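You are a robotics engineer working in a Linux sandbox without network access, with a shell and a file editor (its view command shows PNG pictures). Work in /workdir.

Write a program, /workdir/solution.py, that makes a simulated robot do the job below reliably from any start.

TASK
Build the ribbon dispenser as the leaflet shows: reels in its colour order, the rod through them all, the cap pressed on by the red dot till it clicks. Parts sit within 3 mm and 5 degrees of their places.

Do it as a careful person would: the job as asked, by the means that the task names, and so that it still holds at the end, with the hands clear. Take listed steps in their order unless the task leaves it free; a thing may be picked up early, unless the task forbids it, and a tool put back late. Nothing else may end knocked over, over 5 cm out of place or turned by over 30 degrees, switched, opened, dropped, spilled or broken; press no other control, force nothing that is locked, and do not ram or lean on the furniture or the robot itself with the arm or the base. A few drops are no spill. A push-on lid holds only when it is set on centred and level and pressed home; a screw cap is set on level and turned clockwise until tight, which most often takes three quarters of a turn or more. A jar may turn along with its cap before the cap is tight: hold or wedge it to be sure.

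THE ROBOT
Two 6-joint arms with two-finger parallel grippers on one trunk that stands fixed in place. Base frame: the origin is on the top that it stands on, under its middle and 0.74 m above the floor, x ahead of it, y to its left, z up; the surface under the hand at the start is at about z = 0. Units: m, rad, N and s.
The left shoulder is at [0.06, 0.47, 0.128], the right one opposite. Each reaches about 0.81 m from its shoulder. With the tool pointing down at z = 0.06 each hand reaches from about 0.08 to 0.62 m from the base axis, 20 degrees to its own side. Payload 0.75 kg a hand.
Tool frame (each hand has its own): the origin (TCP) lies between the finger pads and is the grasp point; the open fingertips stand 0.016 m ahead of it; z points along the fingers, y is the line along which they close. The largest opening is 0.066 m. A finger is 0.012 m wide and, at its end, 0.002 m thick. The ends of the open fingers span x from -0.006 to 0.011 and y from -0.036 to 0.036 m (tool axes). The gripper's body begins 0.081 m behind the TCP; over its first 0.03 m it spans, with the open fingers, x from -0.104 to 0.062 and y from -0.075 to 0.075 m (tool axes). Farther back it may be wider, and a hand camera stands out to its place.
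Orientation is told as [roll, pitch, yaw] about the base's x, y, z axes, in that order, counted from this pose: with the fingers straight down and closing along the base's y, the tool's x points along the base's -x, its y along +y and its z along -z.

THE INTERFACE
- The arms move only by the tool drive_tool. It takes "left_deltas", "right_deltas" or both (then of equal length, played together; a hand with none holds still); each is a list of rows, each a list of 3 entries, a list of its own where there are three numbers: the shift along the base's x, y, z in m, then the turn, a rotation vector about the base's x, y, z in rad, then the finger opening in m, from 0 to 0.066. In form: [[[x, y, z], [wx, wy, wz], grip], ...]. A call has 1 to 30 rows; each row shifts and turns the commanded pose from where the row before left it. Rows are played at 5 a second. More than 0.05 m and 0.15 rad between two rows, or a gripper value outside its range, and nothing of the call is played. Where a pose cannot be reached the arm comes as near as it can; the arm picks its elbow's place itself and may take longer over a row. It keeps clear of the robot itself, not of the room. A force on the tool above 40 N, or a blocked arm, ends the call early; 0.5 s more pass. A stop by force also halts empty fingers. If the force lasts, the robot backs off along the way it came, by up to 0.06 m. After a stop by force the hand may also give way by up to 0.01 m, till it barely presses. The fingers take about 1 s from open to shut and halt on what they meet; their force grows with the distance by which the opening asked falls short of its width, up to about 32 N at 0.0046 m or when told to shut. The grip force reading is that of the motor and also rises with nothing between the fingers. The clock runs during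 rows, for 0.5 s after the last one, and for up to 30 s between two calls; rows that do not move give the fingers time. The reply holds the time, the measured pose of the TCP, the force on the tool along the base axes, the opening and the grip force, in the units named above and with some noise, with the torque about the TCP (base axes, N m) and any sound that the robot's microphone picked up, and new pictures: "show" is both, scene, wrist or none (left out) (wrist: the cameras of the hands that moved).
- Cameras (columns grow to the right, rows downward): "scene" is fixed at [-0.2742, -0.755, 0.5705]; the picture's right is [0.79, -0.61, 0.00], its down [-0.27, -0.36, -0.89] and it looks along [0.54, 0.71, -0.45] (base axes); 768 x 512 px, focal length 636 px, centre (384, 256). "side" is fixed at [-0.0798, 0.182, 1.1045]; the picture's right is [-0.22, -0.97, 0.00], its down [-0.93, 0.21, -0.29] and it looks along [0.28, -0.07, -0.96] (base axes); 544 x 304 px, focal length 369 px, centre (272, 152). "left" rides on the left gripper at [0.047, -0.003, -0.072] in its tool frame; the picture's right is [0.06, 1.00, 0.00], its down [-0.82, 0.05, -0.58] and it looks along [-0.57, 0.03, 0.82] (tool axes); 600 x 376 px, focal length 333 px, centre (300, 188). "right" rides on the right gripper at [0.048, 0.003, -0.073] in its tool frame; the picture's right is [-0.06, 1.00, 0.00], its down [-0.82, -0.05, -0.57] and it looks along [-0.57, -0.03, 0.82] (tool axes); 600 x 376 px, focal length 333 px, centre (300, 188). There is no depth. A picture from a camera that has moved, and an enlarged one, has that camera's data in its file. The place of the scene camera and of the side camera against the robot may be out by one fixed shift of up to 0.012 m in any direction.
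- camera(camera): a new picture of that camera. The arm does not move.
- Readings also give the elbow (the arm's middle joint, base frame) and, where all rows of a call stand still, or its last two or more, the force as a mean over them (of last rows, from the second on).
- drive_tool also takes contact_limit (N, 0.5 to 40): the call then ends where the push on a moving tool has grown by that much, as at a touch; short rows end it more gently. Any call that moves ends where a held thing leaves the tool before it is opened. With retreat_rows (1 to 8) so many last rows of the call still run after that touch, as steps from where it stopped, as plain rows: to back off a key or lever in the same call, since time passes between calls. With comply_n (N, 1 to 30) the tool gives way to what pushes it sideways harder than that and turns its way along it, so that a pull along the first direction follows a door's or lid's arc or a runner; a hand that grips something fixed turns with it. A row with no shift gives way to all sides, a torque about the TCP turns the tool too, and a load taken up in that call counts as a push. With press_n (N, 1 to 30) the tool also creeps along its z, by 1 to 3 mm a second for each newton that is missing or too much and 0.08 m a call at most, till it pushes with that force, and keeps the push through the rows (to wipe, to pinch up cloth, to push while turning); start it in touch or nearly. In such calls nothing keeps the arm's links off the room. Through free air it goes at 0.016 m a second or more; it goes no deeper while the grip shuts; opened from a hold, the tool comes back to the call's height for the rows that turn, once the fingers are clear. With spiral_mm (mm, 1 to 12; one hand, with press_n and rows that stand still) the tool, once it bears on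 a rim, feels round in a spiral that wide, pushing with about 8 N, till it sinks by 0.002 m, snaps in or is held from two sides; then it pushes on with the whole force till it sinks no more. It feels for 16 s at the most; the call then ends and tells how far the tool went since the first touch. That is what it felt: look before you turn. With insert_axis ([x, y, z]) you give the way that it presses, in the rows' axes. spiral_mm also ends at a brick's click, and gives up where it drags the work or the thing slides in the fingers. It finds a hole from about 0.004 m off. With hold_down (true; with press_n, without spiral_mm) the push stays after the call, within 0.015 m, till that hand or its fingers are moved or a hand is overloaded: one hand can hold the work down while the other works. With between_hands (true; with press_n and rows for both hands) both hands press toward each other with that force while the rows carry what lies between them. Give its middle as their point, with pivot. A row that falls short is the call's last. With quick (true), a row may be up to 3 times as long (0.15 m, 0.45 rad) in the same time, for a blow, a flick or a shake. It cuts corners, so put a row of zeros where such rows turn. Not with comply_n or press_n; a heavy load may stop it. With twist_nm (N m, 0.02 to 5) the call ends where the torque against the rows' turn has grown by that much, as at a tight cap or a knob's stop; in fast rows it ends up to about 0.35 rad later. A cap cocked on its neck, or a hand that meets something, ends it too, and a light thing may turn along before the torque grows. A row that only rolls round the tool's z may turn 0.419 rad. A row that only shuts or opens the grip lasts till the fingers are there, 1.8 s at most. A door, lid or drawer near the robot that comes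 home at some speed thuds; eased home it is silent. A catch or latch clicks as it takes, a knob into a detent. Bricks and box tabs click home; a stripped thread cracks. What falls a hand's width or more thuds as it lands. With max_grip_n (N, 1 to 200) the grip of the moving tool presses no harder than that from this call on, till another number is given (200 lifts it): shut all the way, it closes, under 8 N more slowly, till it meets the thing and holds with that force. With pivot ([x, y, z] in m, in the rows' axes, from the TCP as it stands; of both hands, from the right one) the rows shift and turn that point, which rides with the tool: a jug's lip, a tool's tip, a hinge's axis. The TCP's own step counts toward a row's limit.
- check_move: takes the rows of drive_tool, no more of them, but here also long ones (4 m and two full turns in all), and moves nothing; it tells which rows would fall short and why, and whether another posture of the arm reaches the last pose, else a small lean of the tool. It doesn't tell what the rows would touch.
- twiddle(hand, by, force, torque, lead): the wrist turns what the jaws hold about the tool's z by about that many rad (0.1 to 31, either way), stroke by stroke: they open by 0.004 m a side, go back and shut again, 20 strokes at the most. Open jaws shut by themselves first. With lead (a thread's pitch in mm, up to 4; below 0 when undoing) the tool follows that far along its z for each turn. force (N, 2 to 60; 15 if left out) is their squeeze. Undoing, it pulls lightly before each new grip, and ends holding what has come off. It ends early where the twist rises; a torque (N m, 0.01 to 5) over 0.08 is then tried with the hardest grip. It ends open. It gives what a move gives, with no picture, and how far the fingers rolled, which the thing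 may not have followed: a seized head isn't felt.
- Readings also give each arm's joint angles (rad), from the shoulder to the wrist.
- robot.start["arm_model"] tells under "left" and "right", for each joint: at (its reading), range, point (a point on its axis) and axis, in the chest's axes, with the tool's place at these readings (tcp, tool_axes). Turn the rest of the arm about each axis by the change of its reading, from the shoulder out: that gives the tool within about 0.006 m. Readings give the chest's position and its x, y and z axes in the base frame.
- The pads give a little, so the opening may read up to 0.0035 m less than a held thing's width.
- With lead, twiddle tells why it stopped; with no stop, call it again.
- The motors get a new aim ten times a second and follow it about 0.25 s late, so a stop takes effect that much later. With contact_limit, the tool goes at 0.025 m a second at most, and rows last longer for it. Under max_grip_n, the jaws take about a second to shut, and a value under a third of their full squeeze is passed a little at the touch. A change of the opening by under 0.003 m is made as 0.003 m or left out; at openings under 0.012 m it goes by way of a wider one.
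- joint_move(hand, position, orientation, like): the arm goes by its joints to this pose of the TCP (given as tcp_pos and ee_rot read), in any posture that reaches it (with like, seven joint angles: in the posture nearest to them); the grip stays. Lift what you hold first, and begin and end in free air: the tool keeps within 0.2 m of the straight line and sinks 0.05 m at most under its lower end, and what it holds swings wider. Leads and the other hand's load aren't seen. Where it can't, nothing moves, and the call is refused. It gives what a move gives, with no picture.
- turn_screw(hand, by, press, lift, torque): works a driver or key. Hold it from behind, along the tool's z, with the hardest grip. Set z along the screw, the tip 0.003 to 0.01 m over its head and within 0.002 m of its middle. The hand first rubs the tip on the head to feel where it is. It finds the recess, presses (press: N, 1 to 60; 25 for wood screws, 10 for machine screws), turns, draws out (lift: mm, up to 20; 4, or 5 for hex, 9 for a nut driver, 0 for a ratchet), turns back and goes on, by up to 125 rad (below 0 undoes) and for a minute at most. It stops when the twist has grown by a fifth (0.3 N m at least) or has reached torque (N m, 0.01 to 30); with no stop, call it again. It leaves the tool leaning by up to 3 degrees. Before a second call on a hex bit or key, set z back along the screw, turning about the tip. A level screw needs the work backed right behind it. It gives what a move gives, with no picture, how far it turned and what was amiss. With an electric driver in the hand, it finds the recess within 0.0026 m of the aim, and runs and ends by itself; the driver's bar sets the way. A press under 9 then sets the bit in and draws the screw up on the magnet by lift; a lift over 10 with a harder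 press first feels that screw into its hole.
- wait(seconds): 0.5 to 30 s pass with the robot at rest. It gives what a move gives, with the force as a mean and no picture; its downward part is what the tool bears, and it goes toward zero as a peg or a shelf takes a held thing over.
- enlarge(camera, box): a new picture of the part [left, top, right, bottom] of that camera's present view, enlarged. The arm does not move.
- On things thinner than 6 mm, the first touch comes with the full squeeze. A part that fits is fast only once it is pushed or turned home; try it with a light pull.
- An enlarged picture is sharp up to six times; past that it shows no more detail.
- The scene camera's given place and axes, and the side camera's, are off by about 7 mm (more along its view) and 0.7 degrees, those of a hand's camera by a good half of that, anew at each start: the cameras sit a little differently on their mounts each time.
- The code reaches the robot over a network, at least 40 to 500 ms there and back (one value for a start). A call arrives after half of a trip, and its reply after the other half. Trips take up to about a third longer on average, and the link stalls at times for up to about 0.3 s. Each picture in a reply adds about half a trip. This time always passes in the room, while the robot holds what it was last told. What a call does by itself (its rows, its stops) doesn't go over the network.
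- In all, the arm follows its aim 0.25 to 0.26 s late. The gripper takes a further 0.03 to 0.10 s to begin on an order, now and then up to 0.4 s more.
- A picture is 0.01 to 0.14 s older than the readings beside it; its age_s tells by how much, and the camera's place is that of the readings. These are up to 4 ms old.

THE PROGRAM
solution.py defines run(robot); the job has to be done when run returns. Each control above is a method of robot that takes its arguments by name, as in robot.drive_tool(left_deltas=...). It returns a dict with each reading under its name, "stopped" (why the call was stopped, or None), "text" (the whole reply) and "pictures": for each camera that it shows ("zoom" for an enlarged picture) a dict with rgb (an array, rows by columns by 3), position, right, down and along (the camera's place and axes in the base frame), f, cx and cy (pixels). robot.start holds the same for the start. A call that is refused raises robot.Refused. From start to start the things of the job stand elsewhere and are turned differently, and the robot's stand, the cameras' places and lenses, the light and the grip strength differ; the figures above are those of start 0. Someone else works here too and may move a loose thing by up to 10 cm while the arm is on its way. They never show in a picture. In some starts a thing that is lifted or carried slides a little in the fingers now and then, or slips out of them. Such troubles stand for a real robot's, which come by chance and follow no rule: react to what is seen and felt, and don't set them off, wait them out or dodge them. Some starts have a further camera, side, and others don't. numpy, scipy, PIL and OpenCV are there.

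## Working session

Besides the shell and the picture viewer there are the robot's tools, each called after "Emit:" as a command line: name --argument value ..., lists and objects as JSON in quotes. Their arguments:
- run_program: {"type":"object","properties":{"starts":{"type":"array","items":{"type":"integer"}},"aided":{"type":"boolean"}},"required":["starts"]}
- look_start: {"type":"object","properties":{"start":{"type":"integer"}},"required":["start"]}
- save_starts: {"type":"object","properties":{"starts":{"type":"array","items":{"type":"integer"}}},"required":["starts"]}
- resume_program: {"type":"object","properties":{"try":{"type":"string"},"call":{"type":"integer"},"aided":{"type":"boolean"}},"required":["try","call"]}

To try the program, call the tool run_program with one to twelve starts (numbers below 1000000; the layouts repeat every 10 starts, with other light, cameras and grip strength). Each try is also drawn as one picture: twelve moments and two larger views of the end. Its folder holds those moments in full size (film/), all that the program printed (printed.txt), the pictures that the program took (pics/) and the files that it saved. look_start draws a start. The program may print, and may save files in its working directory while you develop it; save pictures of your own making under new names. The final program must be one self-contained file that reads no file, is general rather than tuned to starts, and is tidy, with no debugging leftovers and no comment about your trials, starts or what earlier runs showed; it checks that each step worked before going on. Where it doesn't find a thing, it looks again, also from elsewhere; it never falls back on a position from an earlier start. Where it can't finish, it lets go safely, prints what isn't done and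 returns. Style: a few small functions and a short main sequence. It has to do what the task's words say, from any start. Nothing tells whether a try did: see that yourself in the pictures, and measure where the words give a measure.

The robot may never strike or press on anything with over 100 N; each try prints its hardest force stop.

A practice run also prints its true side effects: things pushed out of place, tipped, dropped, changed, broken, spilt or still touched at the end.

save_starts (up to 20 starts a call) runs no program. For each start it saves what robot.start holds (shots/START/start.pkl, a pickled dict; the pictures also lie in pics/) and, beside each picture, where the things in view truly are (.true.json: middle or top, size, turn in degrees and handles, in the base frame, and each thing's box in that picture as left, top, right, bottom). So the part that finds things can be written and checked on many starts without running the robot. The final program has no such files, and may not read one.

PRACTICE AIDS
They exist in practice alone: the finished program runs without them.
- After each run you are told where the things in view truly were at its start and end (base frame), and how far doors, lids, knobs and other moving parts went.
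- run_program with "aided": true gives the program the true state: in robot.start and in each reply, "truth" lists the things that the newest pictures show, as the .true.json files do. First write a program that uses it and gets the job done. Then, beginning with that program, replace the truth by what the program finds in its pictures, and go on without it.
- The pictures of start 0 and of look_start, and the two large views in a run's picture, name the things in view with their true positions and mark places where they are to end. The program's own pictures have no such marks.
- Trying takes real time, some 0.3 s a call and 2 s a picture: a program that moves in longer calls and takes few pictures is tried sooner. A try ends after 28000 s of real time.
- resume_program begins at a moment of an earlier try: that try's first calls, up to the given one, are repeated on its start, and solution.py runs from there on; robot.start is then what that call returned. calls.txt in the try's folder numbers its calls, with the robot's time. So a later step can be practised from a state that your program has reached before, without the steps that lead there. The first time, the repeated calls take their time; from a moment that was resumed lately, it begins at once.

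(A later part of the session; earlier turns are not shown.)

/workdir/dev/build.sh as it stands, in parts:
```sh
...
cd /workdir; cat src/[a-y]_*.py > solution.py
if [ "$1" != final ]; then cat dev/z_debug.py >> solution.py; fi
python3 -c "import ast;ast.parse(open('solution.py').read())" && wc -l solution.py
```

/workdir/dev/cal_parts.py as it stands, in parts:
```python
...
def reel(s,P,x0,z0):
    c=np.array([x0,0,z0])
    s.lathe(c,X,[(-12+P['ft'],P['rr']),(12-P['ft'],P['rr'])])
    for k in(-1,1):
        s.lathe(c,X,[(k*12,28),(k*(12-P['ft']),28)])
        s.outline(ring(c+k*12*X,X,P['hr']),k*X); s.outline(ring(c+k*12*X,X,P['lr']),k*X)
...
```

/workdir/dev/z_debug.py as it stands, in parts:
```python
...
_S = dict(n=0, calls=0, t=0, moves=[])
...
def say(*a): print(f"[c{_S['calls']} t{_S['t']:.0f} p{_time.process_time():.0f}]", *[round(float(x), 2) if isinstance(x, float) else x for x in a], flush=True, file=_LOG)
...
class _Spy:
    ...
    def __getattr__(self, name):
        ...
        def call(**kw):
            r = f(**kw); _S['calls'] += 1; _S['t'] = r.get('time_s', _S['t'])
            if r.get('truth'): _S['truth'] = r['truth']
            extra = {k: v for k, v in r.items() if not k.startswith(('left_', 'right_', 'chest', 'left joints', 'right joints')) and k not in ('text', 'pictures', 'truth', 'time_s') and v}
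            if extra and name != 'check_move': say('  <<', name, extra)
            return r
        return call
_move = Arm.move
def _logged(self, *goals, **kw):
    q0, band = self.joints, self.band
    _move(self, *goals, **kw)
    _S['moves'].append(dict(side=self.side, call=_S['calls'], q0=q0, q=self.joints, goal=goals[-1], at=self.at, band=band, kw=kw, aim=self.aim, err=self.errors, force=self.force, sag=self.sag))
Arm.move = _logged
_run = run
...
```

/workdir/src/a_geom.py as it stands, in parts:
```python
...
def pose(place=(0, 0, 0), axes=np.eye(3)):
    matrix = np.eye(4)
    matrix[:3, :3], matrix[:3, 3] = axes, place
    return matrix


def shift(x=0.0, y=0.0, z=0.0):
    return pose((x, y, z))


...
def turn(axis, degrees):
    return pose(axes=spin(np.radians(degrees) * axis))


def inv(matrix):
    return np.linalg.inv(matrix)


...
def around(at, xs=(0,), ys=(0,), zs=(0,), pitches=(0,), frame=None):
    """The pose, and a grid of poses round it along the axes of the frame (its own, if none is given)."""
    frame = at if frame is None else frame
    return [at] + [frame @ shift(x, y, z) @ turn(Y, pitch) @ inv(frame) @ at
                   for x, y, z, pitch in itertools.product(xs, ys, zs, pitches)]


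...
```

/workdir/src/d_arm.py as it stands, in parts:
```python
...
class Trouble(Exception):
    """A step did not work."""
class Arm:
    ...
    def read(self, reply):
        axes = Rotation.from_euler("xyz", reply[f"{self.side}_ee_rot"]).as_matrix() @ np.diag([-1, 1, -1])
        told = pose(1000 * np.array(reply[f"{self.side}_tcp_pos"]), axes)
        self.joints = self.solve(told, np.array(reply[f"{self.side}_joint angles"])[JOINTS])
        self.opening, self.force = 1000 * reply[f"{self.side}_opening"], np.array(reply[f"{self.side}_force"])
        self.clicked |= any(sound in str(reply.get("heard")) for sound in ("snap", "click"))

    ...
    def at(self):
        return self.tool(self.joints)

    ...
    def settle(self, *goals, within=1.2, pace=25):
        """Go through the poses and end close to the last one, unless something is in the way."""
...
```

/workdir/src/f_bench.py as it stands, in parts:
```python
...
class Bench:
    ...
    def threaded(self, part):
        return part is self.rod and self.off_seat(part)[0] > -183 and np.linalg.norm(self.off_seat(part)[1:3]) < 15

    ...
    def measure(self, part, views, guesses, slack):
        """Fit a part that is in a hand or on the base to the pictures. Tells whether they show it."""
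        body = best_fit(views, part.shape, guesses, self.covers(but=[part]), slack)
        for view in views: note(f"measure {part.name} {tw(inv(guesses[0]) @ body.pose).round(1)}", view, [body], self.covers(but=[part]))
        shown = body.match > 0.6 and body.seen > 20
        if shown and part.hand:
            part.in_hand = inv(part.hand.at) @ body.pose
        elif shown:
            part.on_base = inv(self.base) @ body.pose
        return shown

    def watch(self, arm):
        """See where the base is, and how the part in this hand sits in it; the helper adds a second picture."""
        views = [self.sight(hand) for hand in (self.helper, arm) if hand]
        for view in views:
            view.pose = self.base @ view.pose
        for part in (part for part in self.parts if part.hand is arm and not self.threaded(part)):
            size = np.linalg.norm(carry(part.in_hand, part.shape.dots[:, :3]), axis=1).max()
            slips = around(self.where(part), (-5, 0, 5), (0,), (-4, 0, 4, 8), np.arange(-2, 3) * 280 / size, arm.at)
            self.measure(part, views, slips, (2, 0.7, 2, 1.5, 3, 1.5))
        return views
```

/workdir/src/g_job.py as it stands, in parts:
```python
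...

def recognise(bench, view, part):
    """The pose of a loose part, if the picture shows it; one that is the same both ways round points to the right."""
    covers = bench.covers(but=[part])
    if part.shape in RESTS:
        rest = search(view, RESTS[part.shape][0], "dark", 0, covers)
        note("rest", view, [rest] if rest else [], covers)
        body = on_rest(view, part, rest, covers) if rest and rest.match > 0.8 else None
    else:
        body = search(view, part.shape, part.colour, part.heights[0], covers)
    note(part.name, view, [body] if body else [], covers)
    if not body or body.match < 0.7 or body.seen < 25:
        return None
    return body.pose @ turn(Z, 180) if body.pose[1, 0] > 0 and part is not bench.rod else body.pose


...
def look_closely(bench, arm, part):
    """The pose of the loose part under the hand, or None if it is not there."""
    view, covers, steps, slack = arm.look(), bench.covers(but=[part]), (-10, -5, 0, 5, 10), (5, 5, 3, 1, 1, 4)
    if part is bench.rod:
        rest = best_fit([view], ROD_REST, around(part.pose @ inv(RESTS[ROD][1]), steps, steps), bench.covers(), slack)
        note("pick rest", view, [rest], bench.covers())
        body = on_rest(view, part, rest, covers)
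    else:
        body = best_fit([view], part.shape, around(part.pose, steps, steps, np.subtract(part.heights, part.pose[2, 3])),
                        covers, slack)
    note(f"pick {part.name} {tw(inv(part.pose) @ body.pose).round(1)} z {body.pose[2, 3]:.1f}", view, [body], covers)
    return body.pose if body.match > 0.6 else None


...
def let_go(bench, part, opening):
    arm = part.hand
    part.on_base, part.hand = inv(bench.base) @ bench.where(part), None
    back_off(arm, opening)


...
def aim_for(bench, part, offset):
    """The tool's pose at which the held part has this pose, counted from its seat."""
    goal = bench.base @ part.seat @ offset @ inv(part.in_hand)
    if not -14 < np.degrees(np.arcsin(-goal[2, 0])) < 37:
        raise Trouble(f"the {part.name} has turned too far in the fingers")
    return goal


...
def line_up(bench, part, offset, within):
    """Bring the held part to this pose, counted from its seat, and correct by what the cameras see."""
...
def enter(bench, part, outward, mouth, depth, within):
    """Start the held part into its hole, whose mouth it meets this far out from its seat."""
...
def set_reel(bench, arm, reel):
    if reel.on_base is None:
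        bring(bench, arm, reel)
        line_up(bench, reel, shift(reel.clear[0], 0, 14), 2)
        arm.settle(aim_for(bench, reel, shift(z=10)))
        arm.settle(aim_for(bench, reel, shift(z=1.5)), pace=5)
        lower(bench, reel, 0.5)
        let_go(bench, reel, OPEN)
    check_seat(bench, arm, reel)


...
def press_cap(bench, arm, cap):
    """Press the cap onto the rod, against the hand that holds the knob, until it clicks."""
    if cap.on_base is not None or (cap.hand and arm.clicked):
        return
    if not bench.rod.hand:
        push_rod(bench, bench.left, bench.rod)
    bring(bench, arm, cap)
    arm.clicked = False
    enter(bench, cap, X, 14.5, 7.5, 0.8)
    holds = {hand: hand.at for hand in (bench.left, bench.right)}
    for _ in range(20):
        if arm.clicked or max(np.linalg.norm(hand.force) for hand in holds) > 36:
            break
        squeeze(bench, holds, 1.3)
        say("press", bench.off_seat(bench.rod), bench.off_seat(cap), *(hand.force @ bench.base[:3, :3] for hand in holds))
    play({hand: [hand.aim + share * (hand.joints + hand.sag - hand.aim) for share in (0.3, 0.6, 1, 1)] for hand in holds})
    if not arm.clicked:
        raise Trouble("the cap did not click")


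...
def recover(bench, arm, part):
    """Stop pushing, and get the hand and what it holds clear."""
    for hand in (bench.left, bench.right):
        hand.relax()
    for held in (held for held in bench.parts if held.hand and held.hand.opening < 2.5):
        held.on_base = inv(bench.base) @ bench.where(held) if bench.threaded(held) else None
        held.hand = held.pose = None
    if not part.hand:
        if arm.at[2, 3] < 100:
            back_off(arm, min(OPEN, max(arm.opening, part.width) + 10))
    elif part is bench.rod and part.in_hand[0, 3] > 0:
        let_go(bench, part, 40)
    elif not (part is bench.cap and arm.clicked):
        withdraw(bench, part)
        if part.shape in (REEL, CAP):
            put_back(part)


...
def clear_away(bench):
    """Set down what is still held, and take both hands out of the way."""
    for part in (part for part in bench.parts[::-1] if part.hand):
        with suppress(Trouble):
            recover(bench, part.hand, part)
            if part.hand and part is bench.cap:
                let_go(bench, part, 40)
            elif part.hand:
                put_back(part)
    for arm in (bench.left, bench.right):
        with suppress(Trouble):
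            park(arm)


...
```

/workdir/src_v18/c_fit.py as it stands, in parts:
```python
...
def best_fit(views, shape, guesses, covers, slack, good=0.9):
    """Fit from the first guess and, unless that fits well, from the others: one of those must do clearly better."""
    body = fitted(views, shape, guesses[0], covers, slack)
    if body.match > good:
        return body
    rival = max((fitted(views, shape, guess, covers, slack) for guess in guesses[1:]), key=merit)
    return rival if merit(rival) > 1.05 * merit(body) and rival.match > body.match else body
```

View /workdir/dev/m1.png

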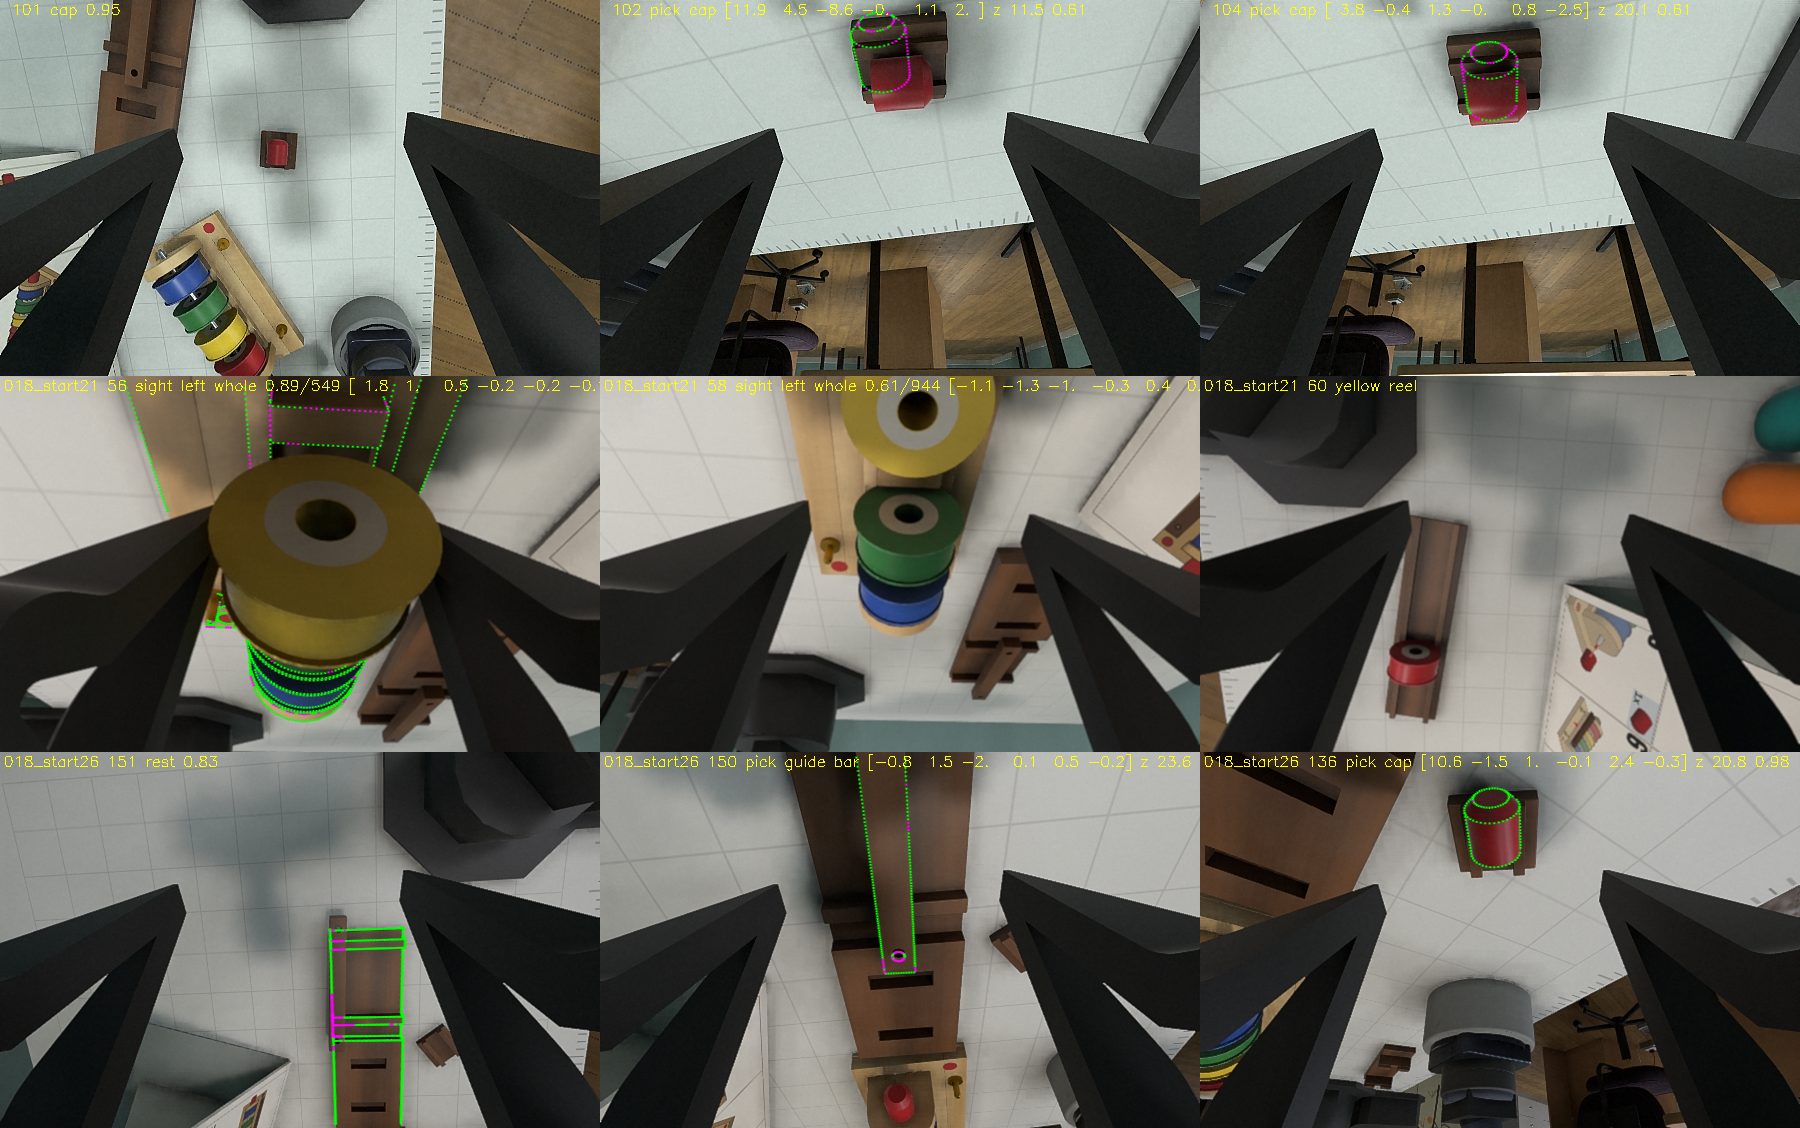

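```bash
cd /workdir; python3 - <<'E'
p='src/g_job.py'; s=open(p).read()
def rep(a,b):
    global s
    assert s.count(a)==1,(s.count(a),a)
    s=s.replace(a,b)
rep('''        body = best_fit([view], part.shape, around(part.pose, steps, steps, np.subtract(part.heights, part.pose[2, 3])),
                        covers, slack)
''','''        yaws = (0, -30, 30, -60, 60, 90) if part is bench.cap else (0,)
        guesses = [guess for yaw in yaws for guess in around(facing_right(part.pose @ turn(Z, yaw)), steps, steps,
                                                             np.subtract(part.heights, part.pose[2, 3]))]
        body = best_fit([view], part.shape, guesses, covers, slack)
''')
rep("return body.pose if body.match > 0.6 else None","return body.pose if body.match > 0.7 else None")
rep('''def recognise(bench, view, part):
    """The pose of a loose part, if the picture shows it; one that is the same both ways round points to the right."""''',
'''def facing_right(at):
    return at @ turn(Z, 180) if at[1, 0] > 0 else at


def recognise(bench, view, part):
    """The pose of a loose part, if the picture shows it."""''')
rep("return body.pose @ turn(Z, 180) if body.pose[1, 0] > 0 and part is not bench.rod else body.pose","return body.pose if part is bench.rod else facing_right(body.pose)")
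rep('''        line_up(bench, reel, shift(reel.clear[0], 0, 14), 2)
        arm.settle(aim_for(bench, reel, shift(z=10)))
        arm.settle(aim_for(bench, reel, shift(z=1.5)), pace=5)
''','''        line_up(bench, reel, shift(reel.clear[0] / 2, 0, 22), 2)
        enter(bench, reel, Z, 8, 7, 0.9)
''')
rep('''    for _ in range(20):
        if arm.clicked or max(np.linalg.norm(hand.force) for hand in holds) > 36:''','''    for _ in range(36):
        if arm.clicked or max(np.linalg.norm(hand.force) for hand in holds) > 39:''')
rep("elif part is bench.rod and part.in_hand[0, 3] > 0:","elif part is bench.rod and inv(part.in_hand)[0, 3] < 0:")
rep('''            if part.hand and part is bench.cap:
                let_go(bench, part, 40)''','''            if part.hand and (part is bench.cap or bench.threaded(part)):
                let_go(bench, part, 40)''')
open(p,'w').write(s)
p='src/f_bench.py'; s=open(p).read()
rep('''            self.measure(part, views, slips, (2, 0.7, 2, 1.5, 3, 1.5))
''','''            if not self.measure(part, views, slips, (2, 0.7, 2, 1.5, 3, 1.5)):
                raise Trouble(f"the {part.name} is not seen in the fingers")
''')
rep("shown = body.match > 0.6 and body.seen > 20","shown = body.match > 0.65 and body.seen > 20")
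open(p,'w').write(s)
p='dev/z_debug.py'; s=open(p).read()
rep('''            if extra and name != 'check_move': say('  <<', name, extra)
''','''            if extra and name != 'check_move': say('  <<', name, extra)
            if 'left the tool' in str(r.get('stopped')) and 'truth' in self.start:
                say('   DROP at', r['left_tcp_pos'], r['right_tcp_pos'])
                self._r.wait(seconds=2); _S['calls'] += 1
                for cam in ('left' if 'left hand' in r['stopped'] else 'right', 'scene'):
                    T = self._r.camera(camera=cam)['truth']; _S['calls'] += 1
                    for t in (T['things'] if isinstance(T, dict) else T):
                        if any(w in t['name'] for w in ('cheek', 'satin', 'bar', 'reel rod', 'rod cap')): say('   DROP', cam, t['name'], t['centre'], t.get('yaw'), t.get('tilt'))
''')
open(p,'w').write(s)
E
dev/build.sh
cat > dev/summ.py <<'E'
import sys,glob,re
for d in sorted(glob.glob('/workdir/runs/%s_*'%sys.argv[1]),key=lambda d:int(d.split('start')[-1])):
    L=open(d+'/log.txt').read().splitlines()
    n=lambda w:sum(w in l for l in L)
    ent={k:n('entered '+k) for k in ('cheek','rod','cap','guide')}; ent['reel']=sum('entered' in l and 'reel' in l for l in L)
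    print(d.split('/')[-1],L[-1].split(']')[0]+']',ent,'press',n('] press'))
    for l in L:
        if 'TROUBLE' in l or ('<<' in l and 'snap' not in l): print('    ',l[:int(sys.argv[2]) if len(sys.argv)>2 else 150])
E
```

```text
1264 solution.py
```

Emit:
run_program --starts '[30,31,32,33,34,35,37,38,39,46]' --aided true

```text
start 30: the program ran to its end; ended at 961 s after 449 calls; force stops 0; side effects: none; picture: runs/019_start30/film.png
truly, at the start (base frame, m): dispenser base middle [0.202, 0.037, 0.018], turned -94.0 degrees; dispenser cheek middle [0.211, -0.124, 0.043], turned -104.0 degrees; dispenser cheek middle [0.196, -0.182, 0.043], turned -104.0 degrees; red satin reel middle [0.249, 0.284, 0.038], turned -61.0 degrees; yellow satin reel middle [0.19, 0.389, 0.038], turned -61.0 degrees; green satin reel middle [0.278, 0.232, 0.038], turned -61.0 degrees; blue satin reel middle [0.219, 0.336, 0.038], turned -61.0 degrees; guide bar middle [0.171, -0.279, 0.024], turned -104.0 degrees; reel rod middle [0.029, 0.167, 0.024], turned 10.0 degrees; red rod cap middle [-0.001, -0.175, 0.02], turned 123.0 degrees; reel cradle middle [0.234, 0.31, 0.008], turned -61.0 degrees; orange overlock cone middle [0.53, 0.505, 0.051], turned -90.0 degrees; teal overlock cone middle [0.55, 0.58, 0.051], turned -90.0 degrees; leaflet middle [0.47, 0.051, 0.133], turned -88.0 degrees; parts board middle [0.188, -0.216, 0.009], turned -104.0 degrees; rod rest middle [0.03, 0.163, 0.012], turned -80.0 degrees
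truly, at the end (base frame, m): dispenser base middle [0.202, 0.037, 0.018], turned -94.0 degrees; dispenser cheek middle [0.207, -0.043, 0.042], turned -94.0 degrees; dispenser cheek middle [0.218, 0.116, 0.042], turned -94.0 degrees; red satin reel middle [0.216, 0.096, 0.048], turned -94.0 degrees; yellow satin reel middle [0.214, 0.056, 0.048], turned -94.0 degrees; green satin reel middle [0.211, 0.015, 0.048], turned -94.0 degrees; blue satin reel middle [0.208, -0.024, 0.048], turned -94.0 degrees; guide bar middle [0.171, -0.282, 0.024], turned -104.0 degrees; reel rod middle [0.213, 0.042, 0.048], turned -4.0 degrees; red rod cap middle [0.206, -0.063, 0.048], turned 176.0 degrees; reel cradle middle [0.234, 0.31, 0.008], turned -61.0 degrees; parts board middle [0.188, -0.216, 0.009], turned -104.0 degrees; orange overlock cone middle [0.53, 0.505, 0.051], turned -90.0 degrees; teal overlock cone middle [0.55, 0.58, 0.051], turned -90.0 degrees
Trouble with the guide bar: the base is not where it was
Trouble with the guide bar: the base is not found
Trouble with the guide bar: the base is not found
Trouble with the guide bar: the base is not found
Trouble with the guide bar: the base is not found
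Not done: guide bar

start 31: the program ran to its end; ended at 1149 s after 586 calls; force stops 0; side effects: none; picture: runs/019_start31/film.png
truly, at the start (base frame, m): dispenser base middle [0.183, -0.087, 0.018], turned -89.0 degrees; dispenser cheek middle [0.308, -0.195, 0.043], turned -88.0 degrees; dispenser cheek middle [0.31, -0.255, 0.043], turned -88.0 degrees; red satin reel middle [0.168, 0.205, 0.038], turned -99.0 degrees; yellow satin reel middle [0.186, 0.323, 0.038], turned -99.0 degrees; green satin reel middle [0.159, 0.146, 0.038], turned -99.0 degrees; blue satin reel middle [0.177, 0.264, 0.038], turned -99.0 degrees; guide bar middle [0.313, -0.355, 0.024], turned -88.0 degrees; reel rod middle [0.022, 0.214, 0.024], turned 8.0 degrees; red rod cap middle [0.024, -0.224, 0.02], turned 115.0 degrees; leaflet middle [0.417, 0.077, 0.133], turned -93.0 degrees; parts board middle [0.311, -0.29, 0.009], turned -88.0 degrees; reel cradle middle [0.173, 0.235, 0.008], turned -99.0 degrees; rod rest middle [0.024, 0.21, 0.012], turned -82.0 degrees; orange overlock cone middle [0.53, 0.405, 0.051], turned -90.0 degrees; cap rest middle [0.024, -0.224, 0.006], turned -65.0 degrees
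truly, at the end (base frame, m): dispenser base middle [0.181, -0.09, 0.018], turned -89.0 degrees; dispenser cheek middle [0.192, -0.17, 0.042], turned -90.0 degrees; dispenser cheek middle [0.191, -0.01, 0.042], turned -90.0 degrees; red satin reel middle [0.191, -0.03, 0.048], turned -89.0 degrees; yellow satin reel middle [0.191, -0.071, 0.048], turned -89.0 degrees; green satin reel middle [0.191, -0.11, 0.049], turned -92.0 degrees; blue satin reel middle [0.192, -0.15, 0.048], turned -89.0 degrees; guide bar middle [0.311, -0.357, 0.024], turned -89.0 degrees; reel rod middle [0.191, -0.084, 0.048], turned 0.0 degrees; red rod cap middle [0.192, -0.189, 0.048], turned 180.0 degrees; parts board middle [0.311, -0.29, 0.009], turned -88.0 degrees; reel cradle middle [0.171, 0.235, 0.008], turned -98.0 degrees; orange overlock cone middle [0.53, 0.405, 0.051], turned -90.0 degrees; teal overlock cone middle [0.55, 0.48, 0.051], turned -90.0 degrees; cap rest middle [0.024, -0.224, 0.006], turned -65.0 degrees; rod rest middle [0.022, 0.21, 0.012], turned -82.0 degrees
Trouble with the guide bar: the guide bar does not go in
Trouble with the guide bar: the base is not where it was
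Trouble with the guide bar: the base is not found
Trouble with the guide bar: the base is not found
Trouble with the guide bar: the base is not found
Not done: guide bar

start 32: the program ran to its end; ended at 234 s after 105 calls; force stops 0; side effects: none; picture: runs/019_start32/film.png
truly, at the start (base frame, m): dispenser base middle [0.149, -0.046, 0.018], turned -107.0 degrees; dispenser cheek middle [0.223, -0.265, 0.043], turned -88.0 degrees; dispenser cheek middle [0.225, -0.325, 0.043], turned -88.0 degrees; red satin reel middle [0.32, 0.104, 0.038], turned -77.0 degrees; yellow satin reel middle [0.292, 0.221, 0.038], turned -77.0 degrees; green satin reel middle [0.333, 0.046, 0.038], turned -77.0 degrees; blue satin reel middle [0.306, 0.163, 0.038], turned -77.0 degrees; guide bar middle [0.228, -0.425, 0.024], turned -88.0 degrees; reel rod middle [0.11, 0.257, 0.024], turned -25.0 degrees; red rod cap middle [-0.008, -0.265, 0.02], turned 120.0 degrees; leaflet middle [0.491, -0.124, 0.133], turned -92.0 degrees; reel cradle middle [0.313, 0.133, 0.008], turned -77.0 degrees; orange overlock cone middle [0.53, 0.405, 0.051], turned -90.0 degrees; parts board middle [0.226, -0.36, 0.009], turned -88.0 degrees; rod rest middle [0.109, 0.253, 0.012], turned -115.0 degrees; teal overlock cone middle [0.55, 0.48, 0.051], turned -90.0 degrees
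truly, at the end (base frame, m): dispenser base middle [0.149, -0.046, 0.018], turned -107.0 degrees; dispenser cheek middle [0.223, -0.265, 0.043], turned -88.0 degrees; dispenser cheek middle [0.225, -0.325, 0.043], turned -88.0 degrees; red satin reel middle [0.32, 0.104, 0.038], turned -77.0 degrees; yellow satin reel middle [0.292, 0.221, 0.038], turned -77.0 degrees; green satin reel middle [0.333, 0.046, 0.038], turned -77.0 degrees; blue satin reel middle [0.306, 0.163, 0.038], turned -77.0 degrees; guide bar middle [0.228, -0.425, 0.024], turned -88.0 degrees; reel rod middle [0.11, 0.257, 0.024], turned -25.0 degrees; red rod cap middle [-0.008, -0.265, 0.02], turned 120.0 degrees; parts board middle [0.226, -0.36, 0.009], turned -88.0 degrees; rod rest middle [0.109, 0.253, 0.012], turned -115.0 degrees; orange overlock cone middle [0.53, 0.405, 0.051], turned -90.0 degrees; teal overlock cone middle [0.55, 0.48, 0.051], turned -90.0 degrees; cap rest middle [-0.008, -0.265, 0.006], turned -60.0 degrees; reel cradle middle [0.313, 0.133, 0.008], turned -77.0 degrees
Trouble with the cheek: the base is not found
Trouble with the cheek: the base is not found
Trouble with the cheek: the base is not found
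Trouble with the cheek: the base is not found
Trouble with the cheek: the base is not found
Not done: cheek, blue reel, green reel, yellow reel, red reel, rod, cap, guide bar

start 33: the program ran to its end; ended at 824 s after 404 calls; force stops 0; side effects: none; picture: runs/019_start33/film.png
truly, at the start (base frame, m): dispenser base middle [0.176, -0.06, 0.018], turned -63.0 degrees; dispenser cheek middle [0.262, -0.234, 0.043], turned -106.0 degrees; dispenser cheek middle [0.245, -0.292, 0.043], turned -106.0 degrees; red satin reel middle [0.162, 0.17, 0.038], turned -104.0 degrees; yellow satin reel middle [0.191, 0.287, 0.038], turned -104.0 degrees; green satin reel middle [0.147, 0.112, 0.038], turned -104.0 degrees; blue satin reel middle [0.176, 0.228, 0.038], turned -104.0 degrees; guide bar middle [0.217, -0.388, 0.024], turned -106.0 degrees; reel rod middle [0.003, 0.222, 0.024], turned -32.0 degrees; red rod cap middle [0.1, -0.238, 0.02], turned 82.0 degrees; leaflet middle [0.427, -0.042, 0.133], turned -92.0 degrees; reel cradle middle [0.169, 0.199, 0.008], turned -104.0 degrees; cap rest middle [0.1, -0.238, 0.006], turned -98.0 degrees; parts board middle [0.236, -0.325, 0.009], turned -106.0 degrees; rod rest middle [0.002, 0.218, 0.012], turned -122.0 degrees; orange overlock cone middle [0.53, 0.405, 0.051], turned -90.0 degrees
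truly, at the end (base frame, m): dispenser base middle [0.177, -0.062, 0.018], turned -63.0 degrees; dispenser cheek middle [0.15, 0.014, 0.042], turned -63.0 degrees; dispenser cheek middle [0.221, -0.13, 0.042], turned -63.0 degrees; red satin reel middle [0.159, -0.005, 0.048], turned -63.0 degrees; yellow satin reel middle [0.177, -0.041, 0.048], turned -63.0 degrees; green satin reel middle [0.196, -0.077, 0.048], turned -63.0 degrees; blue satin reel middle [0.213, -0.113, 0.048], turned -63.0 degrees; guide bar middle [0.217, -0.387, 0.024], turned -106.0 degrees; reel rod middle [0.183, -0.053, 0.048], turned -153.0 degrees; red rod cap middle [0.1, -0.238, 0.02], turned 82.0 degrees; parts board middle [0.236, -0.325, 0.009], turned -106.0 degrees; orange overlock cone middle [0.53, 0.405, 0.051], turned -90.0 degrees; cap rest middle [0.1, -0.238, 0.006], turned -98.0 degrees; reel cradle middle [0.167, 0.2, 0.008], turned -103.0 degrees; teal overlock cone middle [0.55, 0.48, 0.051], turned -90.0 degrees; rod rest middle [0.002, 0.218, 0.012], turned -122.0 degrees
Trouble with the rod: the rod is stuck
Trouble with the rod: the rod is not where it was left
Trouble with the rod: the rod is not where it was left
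Trouble with the rod: the rod is not where it was left
Trouble with the rod: the rod is not where it was left
Not done: rod, cap, guide bar

start 34: the program ran to its end; ended at 765 s after 400 calls; force stops 0; side effects: none; picture: runs/019_start34/film.png
truly, at the start (base frame, m): dispenser base middle [0.173, -0.049, 0.018], turned -73.0 degrees; dispenser cheek middle [0.267, -0.218, 0.043], turned -98.0 degrees; dispenser cheek middle [0.258, -0.277, 0.043], turned -98.0 degrees; red satin reel middle [0.178, 0.183, 0.038], turned -75.0 degrees; yellow satin reel middle [0.147, 0.3, 0.038], turned -75.0 degrees; green satin reel middle [0.193, 0.125, 0.038], turned -75.0 degrees; blue satin reel middle [0.162, 0.241, 0.038], turned -75.0 degrees; guide bar middle [0.244, -0.376, 0.024], turned -98.0 degrees; reel rod middle [0.028, 0.206, 0.024], turned 24.0 degrees; red rod cap middle [0.075, -0.286, 0.02], turned 73.0 degrees; parts board middle [0.253, -0.312, 0.009], turned -98.0 degrees; orange overlock cone middle [0.53, 0.455, 0.051], turned -90.0 degrees; reel cradle middle [0.17, 0.212, 0.008], turned -75.0 degrees; teal overlock cone middle [0.55, 0.53, 0.051], turned -90.0 degrees; cap rest middle [0.075, -0.286, 0.006], turned -107.0 degrees; rod rest middle [0.031, 0.202, 0.012], turned -66.0 degrees
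truly, at the end (base frame, m): dispenser base middle [0.175, -0.052, 0.018], turned -73.0 degrees; dispenser cheek middle [0.207, -0.126, 0.042], turned -73.0 degrees; dispenser cheek middle [0.162, 0.027, 0.042], turned -73.0 degrees; red satin reel middle [0.167, 0.008, 0.048], turned -73.0 degrees; yellow satin reel middle [0.179, -0.031, 0.048], turned -73.0 degrees; green satin reel middle [0.19, -0.069, 0.048], turned -73.0 degrees; blue satin reel middle [0.202, -0.108, 0.048], turned -73.0 degrees; guide bar middle [0.137, -0.063, 0.027], turned -73.0 degrees; reel rod middle [0.183, -0.044, 0.048], turned 17.0 degrees; red rod cap middle [0.213, -0.144, 0.048], turned 17.0 degrees; parts board middle [0.253, -0.311, 0.009], turned -98.0 degrees; cap rest middle [0.075, -0.286, 0.006], turned -107.0 degrees; orange overlock cone middle [0.53, 0.455, 0.051], turned -90.0 degrees; reel cradle middle [0.168, 0.212, 0.008], turned -76.0 degrees; teal overlock cone middle [0.55, 0.53, 0.051], turned -90.0 degrees; rod rest middle [0.031, 0.202, 0.012], turned -66.0 degrees
Done.

start 35: the program ran to its end; ended at 233 s after 107 calls; force stops 0; side effects: none; picture: runs/019_start35/film.png
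truly, at the start (base frame, m): dispenser base middle [0.202, -0.045, 0.018], turned -58.0 degrees; dispenser cheek middle [0.326, -0.224, 0.043], turned -118.0 degrees; dispenser cheek middle [0.298, -0.277, 0.043], turned -118.0 degrees; red satin reel middle [0.223, 0.182, 0.038], turned -76.0 degrees; yellow satin reel middle [0.193, 0.298, 0.038], turned -76.0 degrees; green satin reel middle [0.238, 0.124, 0.038], turned -76.0 degrees; blue satin reel middle [0.208, 0.24, 0.038], turned -76.0 degrees; guide bar middle [0.251, -0.365, 0.024], turned -118.0 degrees; reel rod middle [0.024, 0.224, 0.024], turned -23.0 degrees; red rod cap middle [0.016, -0.286, 0.02], turned 94.0 degrees; leaflet middle [0.463, 0.063, 0.133], turned -95.0 degrees; reel cradle middle [0.215, 0.211, 0.008], turned -76.0 degrees; parts board middle [0.282, -0.307, 0.009], turned -118.0 degrees; orange overlock cone middle [0.53, 0.405, 0.051], turned -90.0 degrees; teal overlock cone middle [0.55, 0.48, 0.051], turned -90.0 degrees; rod rest middle [0.023, 0.22, 0.012], turned -113.0 degrees
truly, at the end (base frame, m): dispenser base middle [0.202, -0.045, 0.018], turned -58.0 degrees; dispenser cheek middle [0.326, -0.224, 0.043], turned -118.0 degrees; dispenser cheek middle [0.298, -0.277, 0.043], turned -118.0 degrees; red satin reel middle [0.223, 0.182, 0.038], turned -76.0 degrees; yellow satin reel middle [0.193, 0.298, 0.038], turned -76.0 degrees; green satin reel middle [0.238, 0.124, 0.038], turned -76.0 degrees; blue satin reel middle [0.208, 0.24, 0.038], turned -76.0 degrees; guide bar middle [0.251, -0.365, 0.024], turned -118.0 degrees; reel rod middle [0.024, 0.224, 0.024], turned -23.0 degrees; red rod cap middle [0.016, -0.286, 0.02], turned 94.0 degrees;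 parts board middle [0.282, -0.307, 0.009], turned -118.0 degrees; reel cradle middle [0.215, 0.211, 0.008], turned -76.0 degrees; orange overlock cone middle [0.53, 0.405, 0.051], turned -90.0 degrees; teal overlock cone middle [0.55, 0.48, 0.051], turned -90.0 degrees; cap rest middle [0.016, -0.286, 0.006], turned -86.0 degrees; rod rest middle [0.023, 0.22, 0.012], turned -113.0 degrees
Trouble with the cheek: the base is not found
Trouble with the cheek: the base is not found
Trouble with the cheek: the base is not found
Trouble with the cheek: the base is not found
Trouble with the cheek: the base is not found
Not done: cheek, blue reel, green reel, yellow reel, red reel, rod, cap, guide bar

start 37: the program ran to its end; ended at 1293 s after 683 calls; force stops 0; side effects: none; picture: runs/019_start37/film.png
truly, at the start (base frame, m): dispenser base middle [0.204, -0.039, 0.018], turned -83.0 degrees; dispenser cheek middle [0.232, -0.254, 0.043], turned -81.0 degrees; dispenser cheek middle [0.242, -0.313, 0.043], turned -81.0 degrees; red satin reel middle [0.233, 0.2, 0.038], turned -88.0 degrees; yellow satin reel middle [0.228, 0.32, 0.038], turned -88.0 degrees; green satin reel middle [0.235, 0.14, 0.038], turned -88.0 degrees; blue satin reel middle [0.23, 0.26, 0.038], turned -88.0 degrees; guide bar middle [0.258, -0.412, 0.024], turned -81.0 degrees; reel rod middle [0.085, 0.222, 0.024], turned -1.0 degrees; red rod cap middle [0.144, -0.329, 0.02], turned 101.0 degrees; leaflet middle [0.447, 0.036, 0.133], turned -97.0 degrees; reel cradle middle [0.231, 0.23, 0.008], turned -88.0 degrees; rod rest middle [0.086, 0.218, 0.012], turned -91.0 degrees; parts board middle [0.247, -0.348, 0.009], turned -81.0 degrees; cap rest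 middle [0.144, -0.329, 0.006], turned -79.0 degrees; orange overlock cone middle [0.53, 0.405, 0.051], turned -90.0 degrees
truly, at the end (base frame, m): dispenser base middle [0.21, -0.035, 0.018], turned -82.0 degrees; dispenser cheek middle [0.231, -0.113, 0.042], turned -82.0 degrees; dispenser cheek middle [0.209, 0.045, 0.042], turned -82.0 degrees; red satin reel middle [0.212, 0.025, 0.048], turned -82.0 degrees; yellow satin reel middle [0.218, -0.016, 0.048], turned -82.0 degrees; green satin reel middle [0.223, -0.052, 0.049], turned -79.0 degrees; blue satin reel middle [0.229, -0.093, 0.048], turned -82.0 degrees; guide bar middle [0.258, -0.417, 0.024], turned -81.0 degrees; reel rod middle [0.22, -0.029, 0.048], turned 8.0 degrees; red rod cap middle [0.234, -0.132, 0.048], turned 9.0 degrees; parts board middle [0.248, -0.344, 0.009], turned -81.0 degrees; cap rest middle [0.143, -0.329, 0.006], turned -79.0 degrees; reel cradle middle [0.23, 0.23, 0.008], turned -88.0 degrees; orange overlock cone middle [0.53, 0.405, 0.051], turned -90.0 degrees; rod rest middle [0.085, 0.218, 0.012], turned -91.0 degrees
Trouble with the red reel: the red reel is not in its place
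Trouble with the guide bar: the guide bar does not go in
Trouble with the guide bar: the guide bar does not go in
Trouble with the guide bar: the guide bar has turned too far in the fingers
Trouble with the guide bar: the guide bar has turned too far in the fingers
Trouble with the guide bar: the guide bar has turned too far in the fingers
Not done: guide bar

start 38: the program ran to its end; ended at 705 s after 422 calls; force stops 2, the hardest at 66 N; side effects: rd cap is still touched; picture: runs/019_start38/film.png
truly, at the start (base frame, m): dispenser base middle [0.143, 0.023, 0.018], turned -75.0 degrees; dispenser cheek middle [0.201, -0.144, 0.043], turned -95.0 degrees; dispenser cheek middle [0.195, -0.204, 0.043], turned -95.0 degrees; red satin reel middle [0.23, 0.293, 0.038], turned -90.0 degrees; yellow satin reel middle [0.231, 0.413, 0.038], turned -90.0 degrees; green satin reel middle [0.23, 0.233, 0.038], turned -90.0 degrees; blue satin reel middle [0.231, 0.353, 0.038], turned -90.0 degrees; guide bar middle [0.187, -0.304, 0.024], turned -95.0 degrees; reel rod middle [0.008, 0.249, 0.024], turned -28.0 degrees; red rod cap middle [0.035, -0.22, 0.02], turned 71.0 degrees; orange overlock cone middle [0.53, 0.505, 0.051], turned -90.0 degrees; teal overlock cone middle [0.55, 0.58, 0.051], turned -90.0 degrees; reel cradle middle [0.23, 0.323, 0.008], turned -90.0 degrees; parts board middle [0.192, -0.239, 0.009], turned -95.0 degrees
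truly, at the end (base frame, m): dispenser base middle [0.143, 0.02, 0.018], turned -76.0 degrees; dispenser cheek middle [0.172, -0.055, 0.042], turned -76.0 degrees; dispenser cheek middle [0.133, 0.1, 0.042], turned -76.0 degrees; red satin reel middle [0.138, 0.08, 0.048], turned -76.0 degrees; yellow satin reel middle [0.148, 0.04, 0.048], turned -76.0 degrees; green satin reel middle [0.158, 0.001, 0.048], turned -76.0 degrees; blue satin reel middle [0.168, -0.038, 0.048], turned -76.0 degrees; guide bar middle [0.187, -0.304, 0.024], turned -95.0 degrees; reel rod middle [0.152, 0.028, 0.048], turned 14.0 degrees; red rod cap middle [0.253, -0.44, 0.278], turned -91.0 degrees; reel cradle middle [0.23, 0.323, 0.008], turned -91.0 degrees; parts board middle [0.193, -0.239, 0.009], turned -95.0 degrees; orange overlock cone middle [0.53, 0.505, 0.051], turned -90.0 degrees; rod rest middle [0.006, 0.244, 0.012], turned -117.0 degrees; teal overlock cone middle [0.55, 0.58, 0.051], turned -90.0 degrees; cap rest middle [0.031, -0.216, 0.006], turned -110.0 degrees
Trouble with the blue reel: the blue reel is not in its place
Trouble with the cap: a move was cut short: stopped in row 2 (right hand): the force on the tool passed its limit at 40 N (the readings are from after the stop); the commanded pose is now the measured one
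Trouble with the cap: the fingers did not get hold
Trouble with the cap: a move was cut short: stopped in row 3 (right hand): the force on the tool passed its limit at 66 N (the readings are from after the stop); the commanded pose is now the measured one
Trouble with the cap: the fingers did not get hold
Trouble with the cap: the fingers did not get hold
Not done: cap, guide bar

start 39: the program ran to its end; ended at 1430 s after 773 calls; force stops 0; side effects: none; picture: runs/019_start39/film.png
truly, at the start (base frame, m): dispenser base middle [0.206, 0.063, 0.018], turned -101.0 degrees; dispenser cheek middle [0.268, -0.128, 0.043], turned -123.0 degrees; dispenser cheek middle [0.236, -0.178, 0.043], turned -123.0 degrees; red satin reel middle [0.236, 0.311, 0.038], turned -104.0 degrees; yellow satin reel middle [0.265, 0.427, 0.038], turned -104.0 degrees; green satin reel middle [0.222, 0.252, 0.038], turned -104.0 degrees; blue satin reel middle [0.25, 0.369, 0.038], turned -104.0 degrees; guide bar middle [0.182, -0.262, 0.024], turned -123.0 degrees; reel rod middle [0.058, 0.201, 0.024], turned 23.0 degrees; red rod cap middle [0.062, -0.232, 0.02], turned 58.0 degrees; reel cradle middle [0.243, 0.34, 0.008], turned -104.0 degrees; orange overlock cone middle [0.53, 0.505, 0.051], turned -90.0 degrees; leaflet middle [0.452, 0.094, 0.133], turned -88.0 degrees; teal overlock cone middle [0.55, 0.58, 0.051], turned -90.0 degrees; parts board middle [0.217, -0.208, 0.009], turned -123.0 degrees; rod rest middle [0.061, 0.197, 0.012], turned -67.0 degrees
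truly, at the end (base frame, m): dispenser base middle [0.241, 0.052, 0.018], turned -84.0 degrees; dispenser cheek middle [0.26, -0.026, 0.042], turned -84.0 degrees; dispenser cheek middle [0.242, 0.132, 0.042], turned -84.0 degrees; red satin reel middle [0.245, 0.111, 0.048], turned -84.0 degrees; yellow satin reel middle [0.249, 0.071, 0.048], turned -84.0 degrees; green satin reel middle [0.253, 0.035, 0.048], turned -82.0 degrees; blue satin reel middle [0.258, -0.007, 0.048], turned -84.0 degrees; guide bar middle [0.179, -0.266, 0.024], turned -123.0 degrees; reel rod middle [0.25, 0.059, 0.048], turned 6.0 degrees; red rod cap middle [0.262, -0.045, 0.048], turned 6.0 degrees; reel cradle middle [0.243, 0.34, 0.008], turned -104.0 degrees; orange overlock cone middle [0.53, 0.505, 0.051], turned -90.0 degrees; parts board middle [0.219, -0.205, 0.009], turned -123.0 degrees; cap rest middle [0.064, -0.232, 0.006], turned -123.0 degrees; teal overlock cone middle [0.55, 0.58, 0.051], turned -90.0 degrees; rod rest middle [0.061, 0.197, 0.012], turned -67.0 degrees
Trouble with the cap: the fingers did not get hold
Trouble with the guide bar: the guide bar does not go in
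Trouble with the guide bar: the guide bar does not go in
Trouble with the guide bar: the base is not where it was
Trouble with the guide bar: the base is not where it was
Trouble with the guide bar: the base is not where it was
Not done: guide bar

start 46: the program ran to its end; ended at 1012 s after 587 calls; force stops 1, the hardest at 40 N; side effects: none; picture: runs/019_start46/film.png
truly, at the start (base frame, m): dispenser base middle [0.181, 0.062, 0.018], turned -87.0 degrees; dispenser cheek middle [0.186, -0.1, 0.043], turned -91.0 degrees; dispenser cheek middle [0.184, -0.16, 0.043], turned -91.0 degrees; red satin reel middle [0.188, 0.317, 0.038], turned -101.0 degrees; yellow satin reel middle [0.211, 0.435, 0.038], turned -101.0 degrees; green satin reel middle [0.177, 0.258, 0.038], turned -101.0 degrees; blue satin reel middle [0.2, 0.376, 0.038], turned -101.0 degrees; guide bar middle [0.183, -0.26, 0.024], turned -91.0 degrees; reel rod middle [0.01, 0.242, 0.024], turned 7.0 degrees; red rod cap middle [0.098, -0.172, 0.02], turned 127.0 degrees; orange overlock cone middle [0.53, 0.505, 0.051], turned -90.0 degrees; teal overlock cone middle [0.55, 0.58, 0.051], turned -90.0 degrees; reel cradle middle [0.194, 0.347, 0.008], turned -101.0 degrees; parts board middle [0.184, -0.195, 0.009], turned -91.0 degrees
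truly, at the end (base frame, m): dispenser base middle [0.181, 0.044, 0.018], turned -90.0 degrees; dispenser cheek middle [0.19, -0.036, 0.042], turned -90.0 degrees; dispenser cheek middle [0.191, 0.124, 0.042], turned -90.0 degrees; red satin reel middle [0.191, 0.103, 0.048], turned -90.0 degrees; yellow satin reel middle [0.191, 0.064, 0.048], turned -90.0 degrees; green satin reel middle [0.191, 0.023, 0.048], turned -90.0 degrees; blue satin reel middle [0.191, -0.015, 0.048], turned -90.0 degrees; guide bar middle [0.182, -0.259, 0.024], turned -91.0 degrees; reel rod middle [0.191, 0.05, 0.048], turned 0.0 degrees; red rod cap middle [0.19, -0.055, 0.048], turned 0.0 degrees; reel cradle middle [0.193, 0.347, 0.008], turned -101.0 degrees; orange overlock cone middle [0.53, 0.505, 0.051], turned -90.0 degrees; parts board middle [0.184, -0.195, 0.009], turned -91.0 degrees; teal overlock cone middle [0.55, 0.58, 0.051], turned -90.0 degrees; cap rest middle [0.097, -0.171, 0.006], turned -53.0 degrees; rod rest middle [0.009, 0.237, 0.012], turned -83.0 degrees
Trouble with the cap: a move was cut short: stopped in row 2 (right hand): the force on the tool passed its limit at 40 N (the readings are from after the stop); the commanded pose is now the measured one
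Trouble with the guide bar: the base is not where it was
Trouble with the guide bar: the base is not found
Trouble with the guide bar: the base is not found
Trouble with the guide bar: the base is not found
Trouble with the guide bar: the base is not found
Not done: guide bar
```

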